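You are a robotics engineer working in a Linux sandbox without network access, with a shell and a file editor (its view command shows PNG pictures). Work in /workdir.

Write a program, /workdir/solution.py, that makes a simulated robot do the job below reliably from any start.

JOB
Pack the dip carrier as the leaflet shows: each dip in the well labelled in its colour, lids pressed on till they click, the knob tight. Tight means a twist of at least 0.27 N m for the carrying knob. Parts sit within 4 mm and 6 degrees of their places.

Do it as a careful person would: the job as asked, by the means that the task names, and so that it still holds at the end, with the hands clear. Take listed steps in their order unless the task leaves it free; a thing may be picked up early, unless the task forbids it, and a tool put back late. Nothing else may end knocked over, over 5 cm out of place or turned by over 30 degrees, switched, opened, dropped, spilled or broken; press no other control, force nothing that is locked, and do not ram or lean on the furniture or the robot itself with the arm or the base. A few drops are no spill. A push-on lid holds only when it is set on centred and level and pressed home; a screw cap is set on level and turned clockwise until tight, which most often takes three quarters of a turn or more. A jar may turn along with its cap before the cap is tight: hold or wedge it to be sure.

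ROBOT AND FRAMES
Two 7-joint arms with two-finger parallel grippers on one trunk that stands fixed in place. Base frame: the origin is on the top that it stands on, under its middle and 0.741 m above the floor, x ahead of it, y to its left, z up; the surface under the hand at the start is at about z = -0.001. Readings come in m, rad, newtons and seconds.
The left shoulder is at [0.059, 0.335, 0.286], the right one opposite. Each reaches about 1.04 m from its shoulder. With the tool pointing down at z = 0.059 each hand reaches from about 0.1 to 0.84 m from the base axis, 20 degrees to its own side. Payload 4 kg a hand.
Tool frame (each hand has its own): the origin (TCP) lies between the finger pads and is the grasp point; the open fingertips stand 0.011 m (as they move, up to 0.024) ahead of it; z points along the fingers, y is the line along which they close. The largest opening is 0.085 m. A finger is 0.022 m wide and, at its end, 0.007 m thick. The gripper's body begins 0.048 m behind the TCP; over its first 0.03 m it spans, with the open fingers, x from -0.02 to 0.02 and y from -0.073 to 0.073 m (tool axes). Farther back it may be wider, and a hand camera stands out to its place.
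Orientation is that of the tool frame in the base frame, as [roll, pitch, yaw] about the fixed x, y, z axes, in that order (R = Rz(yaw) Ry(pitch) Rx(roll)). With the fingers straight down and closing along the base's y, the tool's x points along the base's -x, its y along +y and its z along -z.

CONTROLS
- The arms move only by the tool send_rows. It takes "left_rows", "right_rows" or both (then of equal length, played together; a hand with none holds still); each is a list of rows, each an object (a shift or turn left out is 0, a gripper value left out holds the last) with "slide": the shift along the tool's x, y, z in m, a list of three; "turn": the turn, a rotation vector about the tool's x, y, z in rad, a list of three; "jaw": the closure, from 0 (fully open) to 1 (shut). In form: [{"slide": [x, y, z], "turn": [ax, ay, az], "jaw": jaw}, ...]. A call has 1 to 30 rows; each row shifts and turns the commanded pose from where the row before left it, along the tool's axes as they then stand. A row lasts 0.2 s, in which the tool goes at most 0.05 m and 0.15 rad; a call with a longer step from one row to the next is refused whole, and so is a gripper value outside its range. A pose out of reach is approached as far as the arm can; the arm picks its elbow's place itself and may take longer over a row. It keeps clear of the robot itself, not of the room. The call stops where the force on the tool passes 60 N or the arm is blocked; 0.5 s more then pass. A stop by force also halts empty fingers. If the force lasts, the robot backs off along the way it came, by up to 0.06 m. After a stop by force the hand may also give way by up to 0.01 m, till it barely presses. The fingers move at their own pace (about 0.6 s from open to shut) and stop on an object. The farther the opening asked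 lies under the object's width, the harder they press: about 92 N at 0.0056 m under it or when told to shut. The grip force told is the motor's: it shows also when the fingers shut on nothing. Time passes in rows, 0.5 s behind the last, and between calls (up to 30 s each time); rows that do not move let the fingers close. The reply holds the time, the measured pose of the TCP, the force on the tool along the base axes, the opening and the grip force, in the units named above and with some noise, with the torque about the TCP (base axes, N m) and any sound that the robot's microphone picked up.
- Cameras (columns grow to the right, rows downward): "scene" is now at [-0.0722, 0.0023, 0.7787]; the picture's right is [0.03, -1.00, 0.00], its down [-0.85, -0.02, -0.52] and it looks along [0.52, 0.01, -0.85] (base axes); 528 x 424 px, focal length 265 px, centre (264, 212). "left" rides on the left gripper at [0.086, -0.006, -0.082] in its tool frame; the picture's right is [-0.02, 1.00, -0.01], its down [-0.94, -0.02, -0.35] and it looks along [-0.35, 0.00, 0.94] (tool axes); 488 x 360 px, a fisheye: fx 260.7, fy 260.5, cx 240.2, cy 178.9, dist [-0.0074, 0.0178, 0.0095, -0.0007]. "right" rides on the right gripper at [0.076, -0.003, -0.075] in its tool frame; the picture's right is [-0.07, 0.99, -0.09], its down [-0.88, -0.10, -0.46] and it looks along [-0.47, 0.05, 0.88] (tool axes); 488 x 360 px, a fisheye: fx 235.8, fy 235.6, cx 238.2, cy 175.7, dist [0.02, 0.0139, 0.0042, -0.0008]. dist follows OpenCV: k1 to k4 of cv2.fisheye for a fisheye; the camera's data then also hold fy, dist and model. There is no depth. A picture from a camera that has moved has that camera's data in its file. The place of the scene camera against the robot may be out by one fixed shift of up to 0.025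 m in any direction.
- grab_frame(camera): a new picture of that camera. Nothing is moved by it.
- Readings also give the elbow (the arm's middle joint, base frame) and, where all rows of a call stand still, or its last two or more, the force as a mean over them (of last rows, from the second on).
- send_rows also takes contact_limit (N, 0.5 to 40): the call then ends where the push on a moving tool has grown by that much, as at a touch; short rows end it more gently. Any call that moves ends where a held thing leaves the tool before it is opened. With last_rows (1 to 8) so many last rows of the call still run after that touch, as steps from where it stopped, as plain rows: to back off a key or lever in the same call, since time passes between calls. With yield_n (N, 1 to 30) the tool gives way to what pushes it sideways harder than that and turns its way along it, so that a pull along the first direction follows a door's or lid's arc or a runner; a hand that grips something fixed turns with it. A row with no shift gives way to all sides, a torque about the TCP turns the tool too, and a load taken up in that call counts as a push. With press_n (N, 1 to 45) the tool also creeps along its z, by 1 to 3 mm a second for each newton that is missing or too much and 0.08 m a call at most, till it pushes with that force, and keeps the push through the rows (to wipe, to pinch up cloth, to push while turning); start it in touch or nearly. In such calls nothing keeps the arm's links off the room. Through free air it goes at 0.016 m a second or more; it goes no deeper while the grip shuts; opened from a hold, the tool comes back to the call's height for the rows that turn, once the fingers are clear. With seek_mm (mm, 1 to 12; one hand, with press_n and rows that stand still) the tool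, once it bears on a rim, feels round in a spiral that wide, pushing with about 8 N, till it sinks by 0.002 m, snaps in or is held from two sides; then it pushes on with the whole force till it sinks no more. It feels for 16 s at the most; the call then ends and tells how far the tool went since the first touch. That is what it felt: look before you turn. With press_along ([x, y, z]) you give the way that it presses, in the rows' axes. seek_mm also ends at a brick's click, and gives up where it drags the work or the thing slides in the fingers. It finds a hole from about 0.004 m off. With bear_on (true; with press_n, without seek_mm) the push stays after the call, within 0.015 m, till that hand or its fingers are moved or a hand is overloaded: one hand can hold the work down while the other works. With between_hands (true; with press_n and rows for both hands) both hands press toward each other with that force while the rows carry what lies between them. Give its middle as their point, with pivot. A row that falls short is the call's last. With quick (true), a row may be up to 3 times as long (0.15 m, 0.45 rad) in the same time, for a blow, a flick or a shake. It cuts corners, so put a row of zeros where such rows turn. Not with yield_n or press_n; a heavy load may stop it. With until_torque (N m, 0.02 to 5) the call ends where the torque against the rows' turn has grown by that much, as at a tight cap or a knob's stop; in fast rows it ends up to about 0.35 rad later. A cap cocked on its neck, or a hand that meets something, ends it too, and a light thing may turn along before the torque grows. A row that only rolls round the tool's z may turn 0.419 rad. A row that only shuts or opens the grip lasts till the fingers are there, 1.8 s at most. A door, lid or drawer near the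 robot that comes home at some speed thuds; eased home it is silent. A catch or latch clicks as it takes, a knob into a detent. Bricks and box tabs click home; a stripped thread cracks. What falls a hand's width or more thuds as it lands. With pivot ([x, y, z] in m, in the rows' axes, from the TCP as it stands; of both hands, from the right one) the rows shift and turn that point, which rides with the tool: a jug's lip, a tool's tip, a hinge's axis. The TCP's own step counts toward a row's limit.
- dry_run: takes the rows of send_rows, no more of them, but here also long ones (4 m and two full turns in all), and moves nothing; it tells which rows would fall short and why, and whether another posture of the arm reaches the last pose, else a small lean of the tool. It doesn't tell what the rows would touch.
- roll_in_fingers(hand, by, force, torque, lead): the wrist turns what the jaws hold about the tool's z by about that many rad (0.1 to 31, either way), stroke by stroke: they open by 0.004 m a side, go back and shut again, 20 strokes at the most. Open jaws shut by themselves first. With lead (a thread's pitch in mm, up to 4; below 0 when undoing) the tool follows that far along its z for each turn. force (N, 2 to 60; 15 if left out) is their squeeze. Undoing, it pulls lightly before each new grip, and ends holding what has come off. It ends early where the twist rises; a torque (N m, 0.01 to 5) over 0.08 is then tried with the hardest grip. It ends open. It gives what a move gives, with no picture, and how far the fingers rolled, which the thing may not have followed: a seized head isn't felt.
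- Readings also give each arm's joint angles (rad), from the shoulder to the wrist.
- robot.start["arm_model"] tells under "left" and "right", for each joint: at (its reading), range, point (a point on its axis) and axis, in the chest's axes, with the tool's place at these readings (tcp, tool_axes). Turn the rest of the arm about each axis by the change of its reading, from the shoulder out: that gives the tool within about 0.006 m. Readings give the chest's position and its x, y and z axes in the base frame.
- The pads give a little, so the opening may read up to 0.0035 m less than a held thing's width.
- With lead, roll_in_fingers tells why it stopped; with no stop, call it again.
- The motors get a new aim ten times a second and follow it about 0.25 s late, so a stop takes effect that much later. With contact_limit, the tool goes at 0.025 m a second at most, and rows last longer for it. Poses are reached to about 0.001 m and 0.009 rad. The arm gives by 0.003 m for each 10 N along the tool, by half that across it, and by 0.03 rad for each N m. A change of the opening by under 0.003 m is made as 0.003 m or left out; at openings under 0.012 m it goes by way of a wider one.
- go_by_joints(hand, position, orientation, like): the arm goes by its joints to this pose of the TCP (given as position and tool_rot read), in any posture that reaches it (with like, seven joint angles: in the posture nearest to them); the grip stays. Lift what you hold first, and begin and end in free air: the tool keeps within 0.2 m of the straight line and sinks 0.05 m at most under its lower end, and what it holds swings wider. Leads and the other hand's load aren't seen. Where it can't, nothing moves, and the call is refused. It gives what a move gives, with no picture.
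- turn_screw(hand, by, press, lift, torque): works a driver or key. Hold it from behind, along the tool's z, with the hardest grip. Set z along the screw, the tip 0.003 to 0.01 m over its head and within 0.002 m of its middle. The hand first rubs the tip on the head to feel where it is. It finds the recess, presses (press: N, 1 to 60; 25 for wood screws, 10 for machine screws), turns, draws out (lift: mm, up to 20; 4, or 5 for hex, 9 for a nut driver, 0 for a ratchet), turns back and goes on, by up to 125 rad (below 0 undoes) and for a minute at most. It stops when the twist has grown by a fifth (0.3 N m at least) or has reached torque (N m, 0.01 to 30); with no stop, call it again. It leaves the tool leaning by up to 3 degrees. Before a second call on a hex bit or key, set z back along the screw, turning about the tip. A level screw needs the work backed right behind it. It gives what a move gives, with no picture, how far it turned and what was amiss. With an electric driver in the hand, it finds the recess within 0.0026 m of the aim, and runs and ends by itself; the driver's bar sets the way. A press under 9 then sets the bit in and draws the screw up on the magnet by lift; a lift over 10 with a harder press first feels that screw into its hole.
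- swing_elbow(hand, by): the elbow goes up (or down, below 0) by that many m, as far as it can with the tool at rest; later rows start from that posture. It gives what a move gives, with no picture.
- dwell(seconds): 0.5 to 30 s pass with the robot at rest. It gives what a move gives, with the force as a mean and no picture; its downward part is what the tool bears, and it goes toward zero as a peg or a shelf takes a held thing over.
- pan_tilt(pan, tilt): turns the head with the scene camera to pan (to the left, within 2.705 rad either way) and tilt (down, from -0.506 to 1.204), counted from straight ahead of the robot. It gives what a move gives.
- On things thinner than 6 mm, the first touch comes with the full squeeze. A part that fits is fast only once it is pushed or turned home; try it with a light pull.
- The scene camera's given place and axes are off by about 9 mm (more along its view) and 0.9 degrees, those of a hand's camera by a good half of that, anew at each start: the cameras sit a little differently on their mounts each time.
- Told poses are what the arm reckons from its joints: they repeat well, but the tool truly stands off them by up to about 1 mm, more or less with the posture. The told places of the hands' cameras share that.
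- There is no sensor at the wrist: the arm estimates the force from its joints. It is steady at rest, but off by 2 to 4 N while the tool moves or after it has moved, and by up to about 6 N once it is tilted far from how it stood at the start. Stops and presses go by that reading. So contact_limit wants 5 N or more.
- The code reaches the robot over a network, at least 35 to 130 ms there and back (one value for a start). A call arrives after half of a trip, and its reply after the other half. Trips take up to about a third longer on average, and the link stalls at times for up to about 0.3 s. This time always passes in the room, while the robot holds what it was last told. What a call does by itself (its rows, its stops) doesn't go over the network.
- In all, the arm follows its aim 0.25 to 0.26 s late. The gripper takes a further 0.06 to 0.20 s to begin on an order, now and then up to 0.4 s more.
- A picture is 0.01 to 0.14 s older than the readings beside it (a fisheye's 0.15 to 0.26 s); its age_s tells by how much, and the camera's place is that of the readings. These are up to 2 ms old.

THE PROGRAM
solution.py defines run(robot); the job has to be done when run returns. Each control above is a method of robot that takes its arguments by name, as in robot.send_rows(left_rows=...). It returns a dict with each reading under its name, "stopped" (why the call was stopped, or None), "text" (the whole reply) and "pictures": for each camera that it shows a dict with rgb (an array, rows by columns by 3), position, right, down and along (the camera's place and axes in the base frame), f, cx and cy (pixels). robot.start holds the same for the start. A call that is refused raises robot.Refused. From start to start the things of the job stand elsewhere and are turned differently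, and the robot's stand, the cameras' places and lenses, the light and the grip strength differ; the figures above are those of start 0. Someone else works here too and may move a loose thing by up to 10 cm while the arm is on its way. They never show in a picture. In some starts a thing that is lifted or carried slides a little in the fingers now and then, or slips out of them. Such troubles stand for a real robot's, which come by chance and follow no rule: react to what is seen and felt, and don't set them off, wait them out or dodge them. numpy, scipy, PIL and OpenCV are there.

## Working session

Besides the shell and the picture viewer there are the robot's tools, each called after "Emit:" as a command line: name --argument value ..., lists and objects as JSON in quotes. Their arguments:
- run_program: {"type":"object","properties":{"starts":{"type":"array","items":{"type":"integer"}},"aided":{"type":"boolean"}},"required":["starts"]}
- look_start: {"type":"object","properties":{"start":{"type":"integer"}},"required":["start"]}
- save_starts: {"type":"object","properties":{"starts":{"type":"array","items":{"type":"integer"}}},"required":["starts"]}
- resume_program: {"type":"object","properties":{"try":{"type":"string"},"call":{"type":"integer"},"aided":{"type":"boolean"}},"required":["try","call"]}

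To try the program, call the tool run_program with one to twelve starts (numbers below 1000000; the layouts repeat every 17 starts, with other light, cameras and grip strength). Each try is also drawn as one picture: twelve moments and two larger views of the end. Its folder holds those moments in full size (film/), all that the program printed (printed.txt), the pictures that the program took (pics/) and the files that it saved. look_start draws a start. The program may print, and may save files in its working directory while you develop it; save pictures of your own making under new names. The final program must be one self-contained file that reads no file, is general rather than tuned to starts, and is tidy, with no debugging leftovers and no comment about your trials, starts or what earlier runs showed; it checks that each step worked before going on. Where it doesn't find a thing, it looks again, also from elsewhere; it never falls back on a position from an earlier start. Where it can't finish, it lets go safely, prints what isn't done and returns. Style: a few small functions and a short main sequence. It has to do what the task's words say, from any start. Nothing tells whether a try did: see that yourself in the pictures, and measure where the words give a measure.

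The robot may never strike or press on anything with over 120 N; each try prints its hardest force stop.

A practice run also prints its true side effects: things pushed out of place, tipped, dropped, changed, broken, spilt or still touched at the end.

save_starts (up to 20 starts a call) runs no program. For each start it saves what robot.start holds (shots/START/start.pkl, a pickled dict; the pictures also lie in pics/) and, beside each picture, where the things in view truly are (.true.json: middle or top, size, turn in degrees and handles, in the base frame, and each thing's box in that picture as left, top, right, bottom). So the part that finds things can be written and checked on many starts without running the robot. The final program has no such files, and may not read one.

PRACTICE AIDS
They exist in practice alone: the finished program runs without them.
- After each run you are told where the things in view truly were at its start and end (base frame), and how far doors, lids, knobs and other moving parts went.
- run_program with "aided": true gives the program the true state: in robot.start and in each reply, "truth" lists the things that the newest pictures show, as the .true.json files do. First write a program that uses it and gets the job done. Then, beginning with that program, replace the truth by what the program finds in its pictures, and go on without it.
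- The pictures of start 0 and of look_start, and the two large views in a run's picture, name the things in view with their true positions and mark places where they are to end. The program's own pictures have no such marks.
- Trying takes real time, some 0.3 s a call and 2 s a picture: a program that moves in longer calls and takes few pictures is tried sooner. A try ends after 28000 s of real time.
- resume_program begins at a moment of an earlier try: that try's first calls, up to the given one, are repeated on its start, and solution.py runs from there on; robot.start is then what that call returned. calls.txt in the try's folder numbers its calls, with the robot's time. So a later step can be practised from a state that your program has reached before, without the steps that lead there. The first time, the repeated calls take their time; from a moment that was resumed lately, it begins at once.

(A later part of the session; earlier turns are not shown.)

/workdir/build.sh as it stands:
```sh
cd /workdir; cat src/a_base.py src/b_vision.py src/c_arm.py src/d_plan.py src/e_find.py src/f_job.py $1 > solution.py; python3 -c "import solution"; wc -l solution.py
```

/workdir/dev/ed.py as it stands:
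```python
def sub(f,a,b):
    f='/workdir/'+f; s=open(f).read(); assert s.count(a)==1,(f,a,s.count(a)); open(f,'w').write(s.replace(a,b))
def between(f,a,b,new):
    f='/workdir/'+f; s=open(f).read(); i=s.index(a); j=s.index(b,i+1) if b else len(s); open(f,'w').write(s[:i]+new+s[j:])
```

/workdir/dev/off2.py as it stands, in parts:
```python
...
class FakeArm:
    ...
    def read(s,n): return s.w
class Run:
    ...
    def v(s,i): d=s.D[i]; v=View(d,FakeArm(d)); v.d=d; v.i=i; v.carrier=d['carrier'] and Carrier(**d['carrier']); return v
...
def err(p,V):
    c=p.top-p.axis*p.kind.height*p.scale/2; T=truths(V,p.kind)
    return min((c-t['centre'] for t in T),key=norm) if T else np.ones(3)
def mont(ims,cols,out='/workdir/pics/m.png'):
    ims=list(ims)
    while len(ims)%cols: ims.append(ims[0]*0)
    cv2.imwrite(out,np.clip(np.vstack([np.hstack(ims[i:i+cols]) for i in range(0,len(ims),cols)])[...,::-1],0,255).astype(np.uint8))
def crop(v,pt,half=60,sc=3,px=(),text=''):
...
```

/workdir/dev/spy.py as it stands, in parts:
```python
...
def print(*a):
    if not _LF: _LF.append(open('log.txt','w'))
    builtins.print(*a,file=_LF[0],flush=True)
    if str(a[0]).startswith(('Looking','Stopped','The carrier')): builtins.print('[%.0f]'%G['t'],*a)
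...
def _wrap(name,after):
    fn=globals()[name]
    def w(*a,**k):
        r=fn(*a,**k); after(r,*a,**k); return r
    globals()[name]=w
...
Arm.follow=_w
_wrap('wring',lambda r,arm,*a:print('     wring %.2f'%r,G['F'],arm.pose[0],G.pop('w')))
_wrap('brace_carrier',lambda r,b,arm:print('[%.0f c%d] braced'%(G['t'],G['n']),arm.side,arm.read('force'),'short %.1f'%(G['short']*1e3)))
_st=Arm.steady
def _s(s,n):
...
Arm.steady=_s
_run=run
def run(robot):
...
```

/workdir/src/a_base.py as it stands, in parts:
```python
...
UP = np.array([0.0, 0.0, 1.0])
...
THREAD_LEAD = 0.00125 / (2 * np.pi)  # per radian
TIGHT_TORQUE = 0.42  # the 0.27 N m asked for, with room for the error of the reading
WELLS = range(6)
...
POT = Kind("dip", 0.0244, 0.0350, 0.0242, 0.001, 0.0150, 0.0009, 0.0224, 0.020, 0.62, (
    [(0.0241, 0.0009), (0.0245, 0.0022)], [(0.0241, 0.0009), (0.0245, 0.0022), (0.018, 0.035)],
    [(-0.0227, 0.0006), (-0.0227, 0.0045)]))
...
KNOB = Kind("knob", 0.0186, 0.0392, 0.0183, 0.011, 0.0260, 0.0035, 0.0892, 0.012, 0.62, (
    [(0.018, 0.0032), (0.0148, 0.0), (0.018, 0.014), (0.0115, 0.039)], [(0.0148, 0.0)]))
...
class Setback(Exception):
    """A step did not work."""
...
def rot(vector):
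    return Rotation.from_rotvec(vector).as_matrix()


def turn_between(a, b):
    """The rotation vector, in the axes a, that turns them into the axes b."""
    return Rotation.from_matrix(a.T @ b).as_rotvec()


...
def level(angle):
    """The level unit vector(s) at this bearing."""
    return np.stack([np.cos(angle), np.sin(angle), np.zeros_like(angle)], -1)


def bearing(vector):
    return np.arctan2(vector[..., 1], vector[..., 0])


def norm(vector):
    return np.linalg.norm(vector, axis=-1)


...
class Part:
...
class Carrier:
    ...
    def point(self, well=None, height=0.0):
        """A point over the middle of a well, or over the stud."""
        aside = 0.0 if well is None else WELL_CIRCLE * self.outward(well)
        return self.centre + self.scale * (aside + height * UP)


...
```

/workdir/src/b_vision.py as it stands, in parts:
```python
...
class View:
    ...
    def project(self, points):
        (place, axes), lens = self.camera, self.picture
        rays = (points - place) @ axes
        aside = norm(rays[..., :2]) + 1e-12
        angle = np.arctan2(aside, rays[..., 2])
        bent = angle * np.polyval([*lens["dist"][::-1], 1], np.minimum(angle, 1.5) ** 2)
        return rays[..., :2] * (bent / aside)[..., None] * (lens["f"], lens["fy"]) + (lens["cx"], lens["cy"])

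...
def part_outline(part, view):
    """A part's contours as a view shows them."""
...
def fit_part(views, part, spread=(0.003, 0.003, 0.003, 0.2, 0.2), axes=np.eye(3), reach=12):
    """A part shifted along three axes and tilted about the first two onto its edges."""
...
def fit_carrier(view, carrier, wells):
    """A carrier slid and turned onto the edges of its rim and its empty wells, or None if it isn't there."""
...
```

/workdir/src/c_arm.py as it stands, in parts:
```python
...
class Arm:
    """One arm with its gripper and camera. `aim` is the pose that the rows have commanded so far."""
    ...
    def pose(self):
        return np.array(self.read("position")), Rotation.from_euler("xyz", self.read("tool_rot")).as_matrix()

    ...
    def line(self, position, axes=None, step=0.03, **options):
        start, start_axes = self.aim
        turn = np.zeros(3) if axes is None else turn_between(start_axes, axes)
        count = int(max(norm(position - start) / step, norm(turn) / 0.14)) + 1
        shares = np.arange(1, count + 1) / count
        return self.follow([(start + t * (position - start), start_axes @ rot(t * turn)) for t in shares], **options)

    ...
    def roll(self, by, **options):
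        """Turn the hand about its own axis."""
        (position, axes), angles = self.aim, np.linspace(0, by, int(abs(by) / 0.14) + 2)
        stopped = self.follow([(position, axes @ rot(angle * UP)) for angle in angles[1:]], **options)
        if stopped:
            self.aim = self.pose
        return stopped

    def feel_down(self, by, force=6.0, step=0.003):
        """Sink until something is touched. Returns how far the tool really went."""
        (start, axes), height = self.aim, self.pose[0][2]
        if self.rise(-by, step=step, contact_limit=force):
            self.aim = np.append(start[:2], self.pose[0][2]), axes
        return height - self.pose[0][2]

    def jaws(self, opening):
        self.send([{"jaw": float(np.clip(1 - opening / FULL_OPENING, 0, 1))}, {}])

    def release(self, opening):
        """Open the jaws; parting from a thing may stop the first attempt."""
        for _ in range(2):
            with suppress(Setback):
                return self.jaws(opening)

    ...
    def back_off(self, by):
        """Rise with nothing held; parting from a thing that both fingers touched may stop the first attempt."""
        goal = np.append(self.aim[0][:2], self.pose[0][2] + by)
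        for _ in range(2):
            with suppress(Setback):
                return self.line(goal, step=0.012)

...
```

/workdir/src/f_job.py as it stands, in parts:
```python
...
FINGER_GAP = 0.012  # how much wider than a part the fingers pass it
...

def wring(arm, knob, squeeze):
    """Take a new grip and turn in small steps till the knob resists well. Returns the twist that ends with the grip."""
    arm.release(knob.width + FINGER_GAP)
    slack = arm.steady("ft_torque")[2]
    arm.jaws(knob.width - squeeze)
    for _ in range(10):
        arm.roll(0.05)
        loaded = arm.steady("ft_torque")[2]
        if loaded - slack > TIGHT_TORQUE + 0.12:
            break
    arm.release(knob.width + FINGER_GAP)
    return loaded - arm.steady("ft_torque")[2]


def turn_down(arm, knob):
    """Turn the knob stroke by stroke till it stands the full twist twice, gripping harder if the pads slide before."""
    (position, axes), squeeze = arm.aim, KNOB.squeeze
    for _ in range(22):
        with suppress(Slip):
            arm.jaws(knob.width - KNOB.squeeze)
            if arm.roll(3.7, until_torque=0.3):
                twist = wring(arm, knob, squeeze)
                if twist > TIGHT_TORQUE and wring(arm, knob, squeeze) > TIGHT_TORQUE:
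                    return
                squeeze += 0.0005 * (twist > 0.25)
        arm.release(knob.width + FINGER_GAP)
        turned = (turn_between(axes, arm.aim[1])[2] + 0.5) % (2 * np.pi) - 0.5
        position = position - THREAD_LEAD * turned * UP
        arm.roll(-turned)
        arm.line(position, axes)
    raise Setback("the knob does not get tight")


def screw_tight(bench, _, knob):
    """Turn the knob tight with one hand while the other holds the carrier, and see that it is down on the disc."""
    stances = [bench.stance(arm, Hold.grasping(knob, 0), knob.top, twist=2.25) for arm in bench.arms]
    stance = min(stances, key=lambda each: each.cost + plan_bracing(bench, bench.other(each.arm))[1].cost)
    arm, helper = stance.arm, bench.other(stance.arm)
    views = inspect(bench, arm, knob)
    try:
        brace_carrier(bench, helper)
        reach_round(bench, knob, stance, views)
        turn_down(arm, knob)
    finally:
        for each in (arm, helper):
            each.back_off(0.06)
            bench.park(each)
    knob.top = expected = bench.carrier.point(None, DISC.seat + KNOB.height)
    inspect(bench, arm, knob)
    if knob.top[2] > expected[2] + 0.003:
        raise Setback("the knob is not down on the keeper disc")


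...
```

```bash
cd /workdir && cat > /tmp/e5.py <<'E'
exec(open('/workdir/dev/ed.py').read())
A,B,C,D,E_,F=['src/'+n+'.py' for n in('a_base','b_vision','c_arm','d_plan','e_find','f_job')]
between(F,"def wring(","def screw_tight(",'''def wring(arm, knob, squeeze):
    """Grip the knob and turn in small steps till it resists well. Returns the twist that goes when the jaws open."""
    start, slack = arm.aim, arm.read("ft_torque")[2]
    with suppress(Slip):
        arm.jaws(knob.width - squeeze)
        for _ in range(6):
            arm.roll(0.08)
            if arm.read("ft_torque")[2] - slack > TIGHT_TORQUE + 0.1:
                break
    loaded = arm.read("ft_torque")[2]
    arm.release(knob.width + FINGER_GAP)
    twist = loaded - arm.read("ft_torque")[2]
    arm.line(*start)
    return twist


def is_tight(arm, knob):
    """Whether the knob stands the full twist in two grips. These get harder, in case it is the pads that give."""
    twists = [0.0]
    for squeeze in (0.0035, 0.0045, 0.006, 0.01):
        twists = sorted([*twists, wring(arm, knob, squeeze)])
        if twists[-2] > TIGHT_TORQUE or twists[-1] < 0.2:
            break
    return twists[-2] > TIGHT_TORQUE


def turn_down(arm, knob, braced):
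    """Turn the knob stroke by stroke till it is tight. That is tried with the jaws square to the braced point,
    where the two hands leave the carrier no way to swing out."""
    position, axes = arm.aim
    square = (bearing(axes[:, 0]) - bearing(braced - position) - 0.15) % np.pi

    def rolled():
        return (turn_between(axes, arm.aim[1])[2] + 0.5) % (2 * np.pi) - 0.5

    def roll_to(angle):
        arm.roll(angle - rolled())
        arm.line(position, axes @ rot(angle * UP))

    for _ in range(22):
        resisted = False
        with suppress(Slip):
            arm.jaws(knob.width - KNOB.squeeze)
            resisted = arm.roll(4.0, until_torque=0.3)
        arm.release(knob.width + FINGER_GAP)
        position = position - THREAD_LEAD * rolled() * UP
        if resisted:
            roll_to(square)
            if is_tight(arm, knob):
                return
        roll_to(0.0)
    raise Setback("the knob does not get tight")


''')
sub(F,"turn_down(arm, knob)\n","turn_down(arm, knob, helper.aim[0])\n")
sub(A,"TIGHT_TORQUE = 0.42","TIGHT_TORQUE = 0.45")
S='dev/spy.py'
between(S,"_wrap('wring'","_wrap('brace","""def _wr(r,arm,*a):
    T=arm.robot.grab_frame(camera=arm.side).get('truth') or []; g=lambda n:[t for t in T if t['name'].endswith(n)]
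    print('     wring %.2f'%r,G.pop('w',[]),*[('rel',(c['yaw']-k['yaw'])%360,'carrier',c['yaw'],c['centre'][:2]) for c in g('carrier') for k in g('knob')])
_wrap('wring',_wr)
""")
between(S,"_st=Arm.steady","_run=run","""_ro=Arm.roll
def _s(s,*a,**k):
    r=_ro(s,*a,**k)
    if sys._getframe(1).f_code.co_name=='wring': G.setdefault('w',[]).append(s.read('ft_torque')[2])
    return r
Arm.roll=_s
""")
E
python3 /tmp/e5.py; grep "^survey\|^cal" runs/028_start17/log.txt | sed -n '1,2p;5,8p' | cut -c1-330; cat > dev/t17.py <<'E'
exec(open('/workdir/dev/off2.py').read())
R=Run('028_start17'); print([(i,R.D[i]['tag'][:8]) for i in range(28,52)])
V=[R.v(i) for i in(41,42,43)]; s=V[0].carrier.scale
t=[t for t in V[2].d['truth'] if 'chili' in t['name']][0]; print([[u['centre'] for u in v.d['truth'] if 'chili' in u['name']] for v in V])
P=Part(POT,s,np.array(t['centre'])+0.0175*s*UP); ims=[]
for W in(V[:2],V):
    f=fit_part(W,P); print(err(f,V),f.axis,f.support)
ims=[crop(v,P.top,60,3,[v.project(part_outline(P,v)[0])]) for v in V]
V=[R.v(i) for i in(44,45,47)]
ims+=[crop(v,[t for t in v.d['truth'] if 'chili' in t['name']][0]['centre'],90,2) for v in V]
mont(ims,3)
E
python3 dev/t17.py
```

```text
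cal left Carrier(centre=array([0.3993, 0.029 , 0.0181]), yaw=np.float64(0.24292888499390172), scale=np.float64(1.010109183390049)) [-0.0008 -0.0034 -0.0055 -0.0031  0.0024 -0.003 ]
cal right Carrier(centre=array([0.3997, 0.0286, 0.0187]), yaw=np.float64(0.24347232510922576), scale=np.float64(1.0100949042793514)) [-0.0027 -0.0051 -0.001  -0.0008 -0.008  -0.0001]
survey v37 [0.3377 0.2239] [('dip', (249, 428, 44), 0.52, 2.8), ('kee', (454, 304, 26), 0.55, 0.9), ('dip', (360, 289, 46), 0.51, 2.2), ('dip', (315, 330, 45), 0.5, 2.4), ('dip', (271, 237, 44), 0.49, 1.8)]
survey v41 [0.3852 0.3038] [('kee', (454, 304, 26), 0.54, 0.3), ('dip', (359, 289, 45), 0.49, 0.8), ('dip', (249, 428, 44), 0.48, 3.6), ('dip', (271, 236, 45), 0.46, 2.8), ('dip', (328, 418, 44), 0.45, 2.7), ('dip', (315, 331, 44), 0.43, 5.1)]
survey v51 [ 0.4495 -0.0231] [('kee', (454, 304, 26), 0.54, 0.3), ('dip', (249, 428, 44), 0.48, 3.6), ('dip', (271, 236, 45), 0.46, 2.8), ('dip', (328, 418, 44), 0.45, 2.7), ('dip', (315, 331, 44), 0.43, 5.1)]
survey v55 [0.3852 0.3038] [('kee', (454, 304, 25), 0.56, 0.3), ('dip', (249, 428, 44), 0.54, 3.2), ('dip', (315, 330, 44), 0.45, 2.4), ('dip', (327, 419, 44), 0.44, 2.3), ('dip', (271, 237, 43), 0.42, 1.0)]
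[(28, 'confirm_'), (29, 'inspect'), (30, 'inspect'), (31, 'reach_ro'), (32, 'find_car'), (33, 'survey<s'), (34, 'survey<s'), (35, 'survey<s'), (36, 'survey<s'), (37, 'survey<s'), (38, 'survey<s'), (39, 'survey<s'), (40, 'survey<s'), (41, 'inspect'), (42, 'inspect'), (43, 'reach_ro'), (44, 'take_aim'), (45, 'confirm_'), (46, 'find_car'), (47, 'survey<s'), (48, 'survey<s'), (49, 'survey<s'), (50, 'survey<s'), (51, 'survey<s')]
[[[0.359, 0.289, 0.027]], [[0.359, 0.289, 0.027]], [[0.359, 0.289, 0.027]]]
[-0.0012 -0.0021 -0.0032] [0.0508 0.1508 0.9873] 0.5112032383855502
[-0.0003  0.0012  0.0007] [ 0.0158 -0.0465  0.9988] 0.542024046618245
```

View /workdir/pics/m.png

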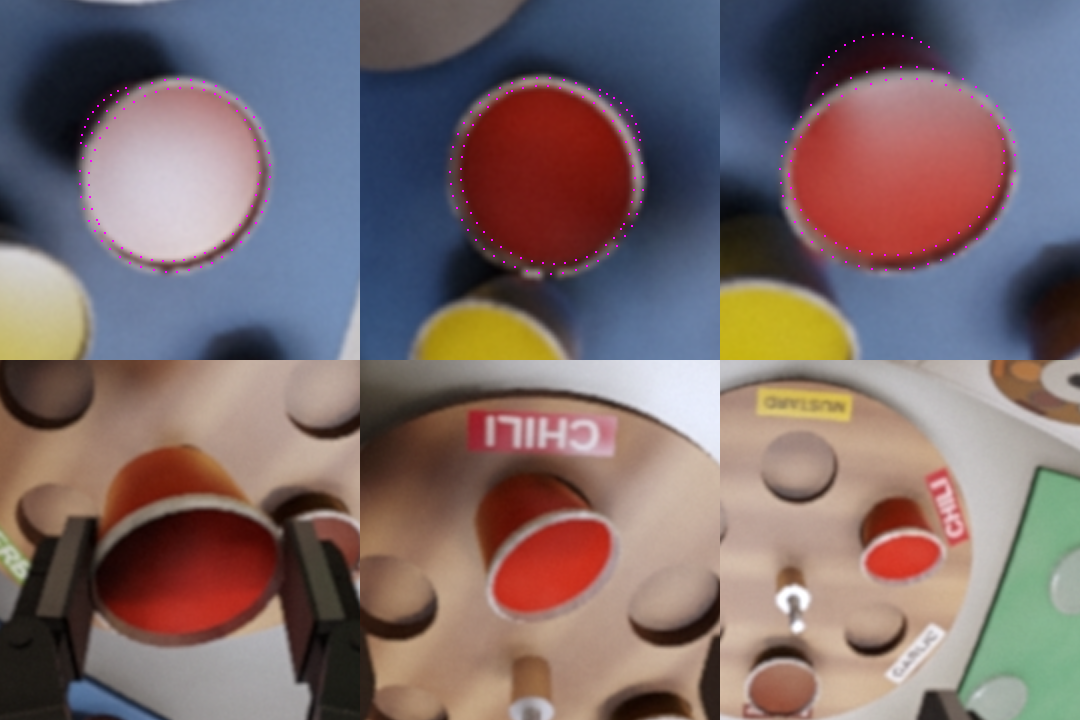

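```bash
cd /workdir && sed -n '250,282p' runs/028_start25/calls.txt | awk '{printf "%s:%s ", $1,$2}'; cat > dev/t19.py <<'E'
"""seen_seat errors"""
exec(open('/workdir/dev/off2.py').read())
import collections
ims=[]
for name in sorted(os.path.basename(p) for p in glob.glob('/workdir/runs/02[68]_*')):
    R=Run(name); out=[]; last=None
    for i,d in enumerate(R.D):
        if not d['tag'].startswith('take_aim') or 'hold' not in d or R.D[i-1]['tag'].startswith('take_aim'): continue
        v=R.v(i); C=v.carrier
        if abs(d['width']/C.scale-0.0544)>0.003: continue
        C=fit_carrier(v,C,[]) or C
        tgt=d['p']+d['R']@d['hold'][0]+0.045*level(bearing(d['R'][:,0])); w=min(WELLS,key=lambda w:norm((C.point(w)-tgt)[:2]))
        g=Part(POT,C.scale,C.point(w,POT.seat)); p=fit_part([v],g,(0.003, 0.003, 1e-4, 0.003, 0.003))
        e=err(p,[v])@rot(bearing(d['R'][:,0])*UP); e0=err(g,[v])@rot(bearing(d['R'][:,0])*UP)
        out.append('%d:(%.1f %.1f|%.1f %.1f z%.1f)'%(i,*e[:2]*1e3,*e0[:2]*1e3,e0[2]*1e3))
        if name=='028_start25' and i==57: ims+=[crop(v,g.top,90,2,[v.project(part_outline(p,v)[0])])]+[crop(R.v(k),g.top,60,3) for k in(58,59)]
    print(name,*out[:6])
mont(ims,3)
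E
python3 dev/t19.py
```

```text
250:394.6 251:395.4 252:396.2 253:397.6 254:400.5 255:400.6 256:401.4 257:402.2 258:402.9 259:403.9 260:405.5 261:407.4 262:408.6 263:410.1 264:411.8 265:413.2 266:414.8 267:415.9 268:417.1 269:418.3 270:419.4 271:421.1 272:422.2 273:423.4 274:424.6 275:425.7 276:426.7 277:427.7 278:428.6 279:430.6 280:432.2 281:433.8 282:435.7 026_start22 65:(1.2 -0.8|-0.3 -1.3 z0.5) 70:(1.5 -0.7|-0.2 -0.7 z0.8) 75:(-0.9 -0.8|-0.7 -0.7 z1.0) 80:(0.8 -0.5|-0.6 -0.1 z1.1) 85:(0.3 -1.1|-0.1 -1.3 z1.2) 98:(1.9 -0.8|0.4 -1.1 z0.9)
026_start30 72:(0.6 1.2|-1.5 2.0 z1.8) 77:(1.2 1.0|-0.1 -0.0 z2.0) 82:(0.1 0.7|-2.1 0.9 z1.9) 87:(0.9 -0.2|-0.3 -1.0 z1.7) 92:(0.9 1.4|1.3 1.3 z1.9) 97:(2.0 -0.2|2.1 -1.1 z2.1)
026_start32 57:(0.1 0.8|-1.8 1.3 z0.7) 62:(-0.3 -0.0|-1.8 -0.0 z0.5) 72:(-0.0 0.6|-1.6 1.0 z0.2) 93:(-0.2 -0.4|-1.9 -0.2 z0.1) 122:(0.3 0.2|-1.0 -0.4 z0.1) 150:(-0.4 0.3|-1.6 -0.9 z0.3)
026_start43 57:(1.0 -0.4|1.0 -1.0 z-0.5) 62:(0.9 -1.0|0.5 -1.1 z-0.8) 67:(-0.5 -1.6|-0.2 -1.5 z-1.0) 72:(0.9 0.4|0.2 -0.1 z-0.7) 77:(1.0 0.9|1.2 0.6 z-1.0) 82:(2.0 -0.9|1.2 -2.1 z-0.9)
028_start17
028_start18 57:(-0.4 -0.6|-1.8 -0.5 z0.8) 61:(0.1 -0.8|-0.4 -0.8 z0.6) 65:(-0.3 -0.8|-0.8 -0.3 z0.8) 69:(-0.6 -0.4|-0.7 -0.3 z1.1) 73:(-0.1 0.3|-0.5 0.3 z1.3) 77:(0.2 0.1|-0.2 0.0 z1.0)
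028_start20 57:(0.9 -0.4|0.2 0.4 z1.5) 61:(1.1 0.3|0.2 0.3 z1.5) 65:(0.3 -0.5|-0.3 -0.2 z1.3) 69:(0.6 -0.1|-0.3 -0.1 z1.4) 73:(0.7 -0.1|-1.1 -0.4 z1.7) 77:(1.0 -0.5|-0.6 -0.0 z1.7)
028_start23 150:(1.0 -0.6|-0.6 -0.5 z1.0) 154:(0.6 0.4|-1.5 0.2 z1.0) 158:(0.6 -0.5|0.2 0.2 z1.1) 162:(0.7 -0.3|-0.5 -0.1 z1.2) 166:(1.1 0.4|0.8 0.6 z1.3) 170:(0.2 -0.1|-0.2 -0.1 z1.3)
028_start24 65:(0.2 0.2|-0.4 -1.2 z0.3) 69:(0.0 -0.9|-1.1 0.1 z0.2) 73:(-0.4 -1.0|-1.0 0.2 z0.2) 77:(-0.7 -1.3|-1.0 0.1 z0.3) 81:(-0.5 -0.2|-1.2 0.2 z0.4) 85:(-0.3 -0.3|-0.4 0.1 z0.3)
028_start25 57:(-0.0 -1.2|-0.3 -1.0 z0.8) 82:(-0.1 -1.2|-1.0 -1.9 z0.9) 86:(-0.9 -0.4|0.6 -0.3 z0.9) 115:(-0.4 -1.3|-0.5 -0.9 z0.8) 119:(-0.4 -1.5|-0.4 0.5 z1.1) 148:(-0.2 -1.4|-0.2 0.5 z1.4)
028_start27 57:(0.3 0.3|-0.5 0.2 z1.4) 61:(0.1 0.3|-1.2 -0.6 z1.6) 65:(0.1 0.5|-1.0 0.6 z2.2) 69:(0.3 0.6|-0.1 0.6 z2.3) 73:(0.6 0.1|-2.0 0.3 z2.2) 77:(-0.3 0.2|-1.4 -0.5 z2.3)
028_start28 57:(0.6 0.6|0.7 -0.2 z-0.4) 61:(1.3 -0.3|-0.3 -0.9 z-0.1) 65:(0.0 -0.9|-1.9 -1.1 z-0.1) 69:(-0.2 0.1|0.5 0.5 z0.5) 73:(-0.0 -0.2|-1.5 0.2 z0.4) 77:(-0.1 0.1|-0.2 -0.0 z0.6)
028_start31 95:(0.9 -0.1|0.3 0.3 z0.9) 99:(-0.7 0.0|-0.9 0.2 z0.7) 103:(0.2 -0.4|-0.8 0.7 z0.8) 107:(-0.1 -0.5|-0.2 0.2 z0.9) 111:(-0.2 -0.4|-1.4 -0.5 z0.9) 115:(0.1 -0.1|-1.3 0.2 z0.8)
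028_start33 73:(0.6 0.0|-0.5 0.1 z0.5) 77:(-0.6 -0.3|-1.7 0.7 z0.5) 81:(-0.1 -0.1|0.2 0.1 z0.6) 100:(0.6 -0.2|-1.1 0.2 z0.5) 104:(-0.0 0.3|0.2 0.2 z0.7) 108:(0.0 -0.2|-1.3 -0.3 z0.8)
```

View /workdir/pics/m.png

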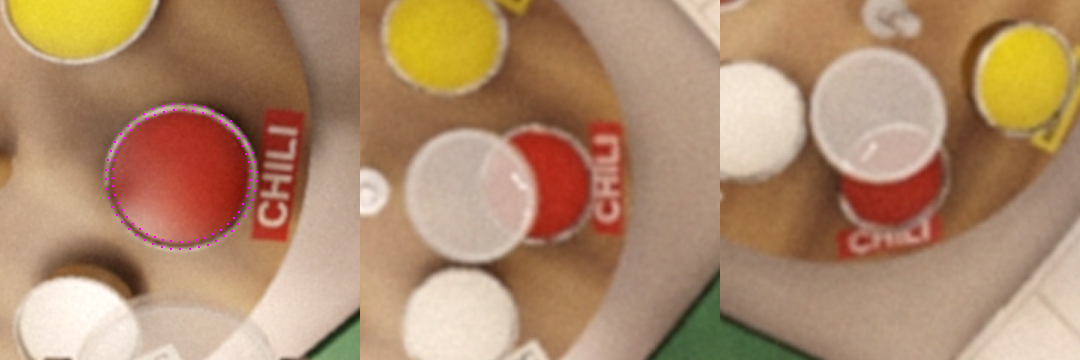

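```bash
cd /workdir && cat > dev/x_see.py <<'E'

def run(robot):
    arm=Arm(robot,'right')
    def tru(n):
        r=robot.grab_frame(camera='right'); T=r['truth']
        print(n,arm.read('position'),arm.read('force'),arm.read('grip_width'),arm.heard,[(t['name'][:7],t['centre'],t['tilt']) for t in T if norm(np.subtract(t['centre'],arm.pose[0])[:2])<0.04])
    tru('above'); d=arm.feel_down(0.017); tru('down %.4f'%d)
    arm.release(0.0544*0.99+0.01); tru('open'); arm.back_off(0.055); tru('up')
E
sh build.sh dev/x_see.py
```

```text
1238 solution.py
```

Emit:
resume_program --try "028_start25" --call 260 --aided true

```text
start 25: the program ran to its end; ended at 410 s after 7 calls; force stops 0; side effects: none; picture: runs/030_start25/film.png
truly, at the start (base frame, m): dip carrier middle [0.413, 0.044, 0.036], turned -70.0 degrees; barbecue dip middle [0.29, 0.313, 0.027], turned 103.0 degrees; garlic dip middle [0.358, 0.413, 0.027], turned -107.0 degrees; chili dip middle [0.39, 0.301, 0.027], turned -112.0 degrees; mustard dip middle [0.451, 0.402, 0.027], turned -60.0 degrees; herb dip middle [0.38, 0.23, 0.027], turned 38.0 degrees; curry dip middle [0.301, 0.227, 0.027], turned 8.0 degrees; keeper disc middle [0.484, 0.291, 0.017], turned 11.0 degrees; dip lid middle [0.52, -0.21, 0.014], turned -161.0 degrees; dip lid middle [0.558, -0.304, 0.014], turned 1.0 degrees; dip lid middle [0.339, -0.324, 0.014], turned 50.0 degrees; dip lid middle [0.454, -0.148, 0.014], turned -101.0 degrees; dip lid middle [0.411, -0.29, 0.014], turned 148.0 degrees; dip lid middle [0.318, -0.193, 0.014], turned 30.0 degrees; carrying knob middle [0.516, -0.133, 0.029], turned 34.0 degrees; dip pot board middle [0.409, 0.316, 0.004], turned -85.0 degrees
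truly, at the end (base frame, m): dip carrier middle [0.413, 0.044, 0.036], turned -70.0 degrees; barbecue dip middle [0.348, 0.019, 0.022], turned 13.0 degrees; garlic dip middle [0.402, -0.023, 0.022], turned 133.0 degrees; chili dip middle [0.466, 0.0, 0.022], turned -178.0 degrees; mustard dip middle [0.479, 0.068, 0.022], turned -82.0 degrees; herb dip middle [0.424, 0.112, 0.022], turned 8.0 degrees; curry dip middle [0.361, 0.088, 0.022], turned 0.0 degrees; keeper disc middle [0.484, 0.291, 0.017], turned 11.0 degrees; dip lid middle [0.52, -0.21, 0.014], turned -161.0 degrees; dip lid middle [0.466, 0.0, 0.039], turned 54.0 degrees; dip lid middle [0.339, -0.324, 0.014], turned 50.0 degrees; dip lid middle [0.454, -0.148, 0.014], turned -101.0 degrees; dip lid middle [0.411, -0.29, 0.014], turned 148.0 degrees; dip lid middle [0.318, -0.193, 0.014], turned 30.0 degrees; carrying knob middle [0.516, -0.133, 0.029], turned 34.0 degrees; dip leaflet middle [0.674, 0.066, 0.132], turned -85.0 degrees
above [0.4672, -0.0004, 0.0687] [-1.5, -0.4, 0.0] 0.0541  [('chili d', [0.466, 0.0, 0.022], 0), ('dip lid', [0.467, 0.0, 0.05], 1)]
down 0.0103 [0.4678, -0.0004, 0.0584] [-0.9, -0.6, 1.3] 0.0541  [('chili d', [0.467, 0.0, 0.022], 0), ('dip lid', [0.467, 0.0, 0.04], 0)]
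open [0.468, -0.0006, 0.0583] [-2.1, -0.4, -0.8] 0.0639  [('chili d', [0.466, 0.0, 0.022], 0), ('dip lid', [0.466, 0.0, 0.039], 0)]
up [0.4675, -0.0004, 0.1132] [-1.0, 1.1, -1.3] 0.0639  [('chili d', [0.466, 0.0, 0.022], 0), ('dip lid', [0.466, 0.0, 0.039], 0)]
```

```bash
cd /workdir && cat > dev/x_see.py <<'E'

def run(robot):
    arm=Arm(robot,'right')
    def tru(n):
        r=robot.grab_frame(camera='right'); T=r['truth']
        print(n,arm.read('position'),arm.read('force'),arm.read('grip_width'),arm.heard,[(t['name'][:5],t['centre'],t['tilt']) for t in T if norm(np.subtract(t['centre'],arm.pose[0])[:2])<0.04])
    print(arm.read('tool_rot')); tru('above'); unloaded = np.array(arm.read("force")); d=arm.feel_down(0.016); tru('down %.4f'%d)
    for _ in range(12):
        push = arm.read("force") - unloaded
        if "snap" in arm.heard or push[2] > 48: break
        with suppress(Setback): arm.line(arm.aim[0] + [*(0.0001 * push[:2]), -0.004 if push[2] < 38 else -0.002], step=0.002)
        tru('p')
E
sh build.sh dev/x_see.py
```

```text
1242 solution.py
```

Emit:
resume_program --try "028_start25" --call 265 --aided true

```text
start 25: the program ran to its end; ended at 431 s after 27 calls; force stops 0; side effects: dips chili is still touched; dips lid1 is still touched; picture: runs/031_start25/film.png
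truly, at the start (base frame, m): dip carrier middle [0.413, 0.044, 0.036], turned -70.0 degrees; barbecue dip middle [0.29, 0.313, 0.027], turned 103.0 degrees; garlic dip middle [0.358, 0.413, 0.027], turned -107.0 degrees; chili dip middle [0.39, 0.301, 0.027], turned -112.0 degrees; mustard dip middle [0.451, 0.402, 0.027], turned -60.0 degrees; herb dip middle [0.38, 0.23, 0.027], turned 38.0 degrees; curry dip middle [0.301, 0.227, 0.027], turned 8.0 degrees; keeper disc middle [0.484, 0.291, 0.017], turned 11.0 degrees; dip lid middle [0.52, -0.21, 0.014], turned -161.0 degrees; dip lid middle [0.558, -0.304, 0.014], turned 1.0 degrees; dip lid middle [0.339, -0.324, 0.014], turned 50.0 degrees; dip lid middle [0.454, -0.148, 0.014], turned -101.0 degrees; dip lid middle [0.411, -0.29, 0.014], turned 148.0 degrees; dip lid middle [0.318, -0.193, 0.014], turned 30.0 degrees; carrying knob middle [0.516, -0.133, 0.029], turned 34.0 degrees; dip pot board middle [0.409, 0.316, 0.004], turned -85.0 degrees
truly, at the end (base frame, m): dip carrier middle [0.413, 0.044, 0.036], turned -70.0 degrees; barbecue dip middle [0.348, 0.019, 0.022], turned 13.0 degrees; garlic dip middle [0.402, -0.023, 0.022], turned 133.0 degrees; chili dip middle [0.468, 0.0, 0.022], turned 177.0 degrees; mustard dip middle [0.479, 0.068, 0.022], turned -82.0 degrees; herb dip middle [0.425, 0.112, 0.022], turned 8.0 degrees; curry dip middle [0.361, 0.088, 0.022], turned 0.0 degrees; keeper disc middle [0.484, 0.291, 0.017], turned 11.0 degrees; dip lid middle [0.52, -0.21, 0.014], turned -161.0 degrees; dip lid middle [0.45, 0.015, 0.044], turned 58.0 degrees; dip lid middle [0.339, -0.324, 0.014], turned 50.0 degrees; dip lid middle [0.454, -0.148, 0.014], turned -101.0 degrees;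 dip lid middle [0.411, -0.29, 0.014], turned 148.0 degrees; dip lid middle [0.318, -0.193, 0.014], turned 30.0 degrees; carrying knob middle [0.516, -0.133, 0.029], turned 34.0 degrees; dip leaflet middle [0.674, 0.066, 0.132], turned -85.0 degrees
[3.142, -0.004, 0.916]
above [0.4675, -0.0011, 0.0778] [-1.0, -0.2, 1.3] 0.0197  [('chili', [0.465, 0.0, 0.022], 0), ('dip l', [0.441, 0.019, 0.035], 29)]
down 0.0045 [0.4685, -0.0015, 0.0733] [-1.3, -2.2, 3.0] 0.0197  [('chili', [0.465, 0.001, 0.022], 0), ('dip l', [0.439, 0.021, 0.042], 7)]
p [0.4675, -0.0003, 0.0718] [-1.6, 0.0, 6.1] 0.0197  [('chili', [0.465, 0.001, 0.022], 0), ('dip l', [0.44, 0.02, 0.044], 0)]
p [0.4667, 0.0009, 0.0712] [-3.4, 0.3, 10.5] 0.0201  [('chili', [0.466, 0.001, 0.022], 0), ('dip l', [0.44, 0.021, 0.044], 0)]
p [0.4655, 0.0028, 0.0692] [-6.7, 1.3, 13.1] 0.0204  [('chili', [0.467, 0.0, 0.022], 0), ('dip l', [0.443, 0.02, 0.044], 0)]
p [0.4661, 0.0025, 0.0633] [-4.2, 2.4, 11.4] 0.0211  [('chili', [0.467, -0.001, 0.022], 0), ('dip l', [0.45, 0.015, 0.045], 1)]
p [0.4662, 0.0026, 0.0633] [-1.7, 0.3, 1.2] 0.0207  [('chili', [0.467, -0.001, 0.022], 0), ('dip l', [0.45, 0.015, 0.044], 0)]
p [0.4669, 0.0029, 0.063] [-3.3, -1.2, 7.9] 0.0207  [('chili', [0.467, 0.0, 0.022], 0), ('dip l', [0.45, 0.015, 0.044], 0)]
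p [0.4668, 0.0029, 0.0629] [-4.0, -1.6, 14.4] 0.0207  [('chili', [0.468, 0.0, 0.022], 0), ('dip l', [0.45, 0.015, 0.044], 0)]
p [0.4668, 0.003, 0.0627] [-6.0, -3.5, 21.6] 0.0207  [('chili', [0.468, 0.0, 0.022], 0), ('dip l', [0.45, 0.015, 0.044], 0)]
p [0.4668, 0.003, 0.0626] [-6.2, -4.4, 26.4] 0.0207  [('chili', [0.468, 0.0, 0.022], 0), ('dip l', [0.45, 0.015, 0.044], 0)]
p [0.4668, 0.0031, 0.0625] [-8.2, -6.3, 33.8] 0.0207  [('chili', [0.468, 0.0, 0.022], 0), ('dip l', [0.45, 0.015, 0.044], 0)]
p [0.4666, 0.0034, 0.0624] [-8.6, -6.1, 40.0] 0.0207  [('chili', [0.468, 0.0, 0.022], 0), ('dip l', [0.45, 0.015, 0.044], 0)]
p [0.4666, 0.0034, 0.0623] [-7.7, -5.1, 42.8] 0.0207  [('chili', [0.468, 0.0, 0.022], 0), ('dip l', [0.45, 0.015, 0.044], 0)]
```

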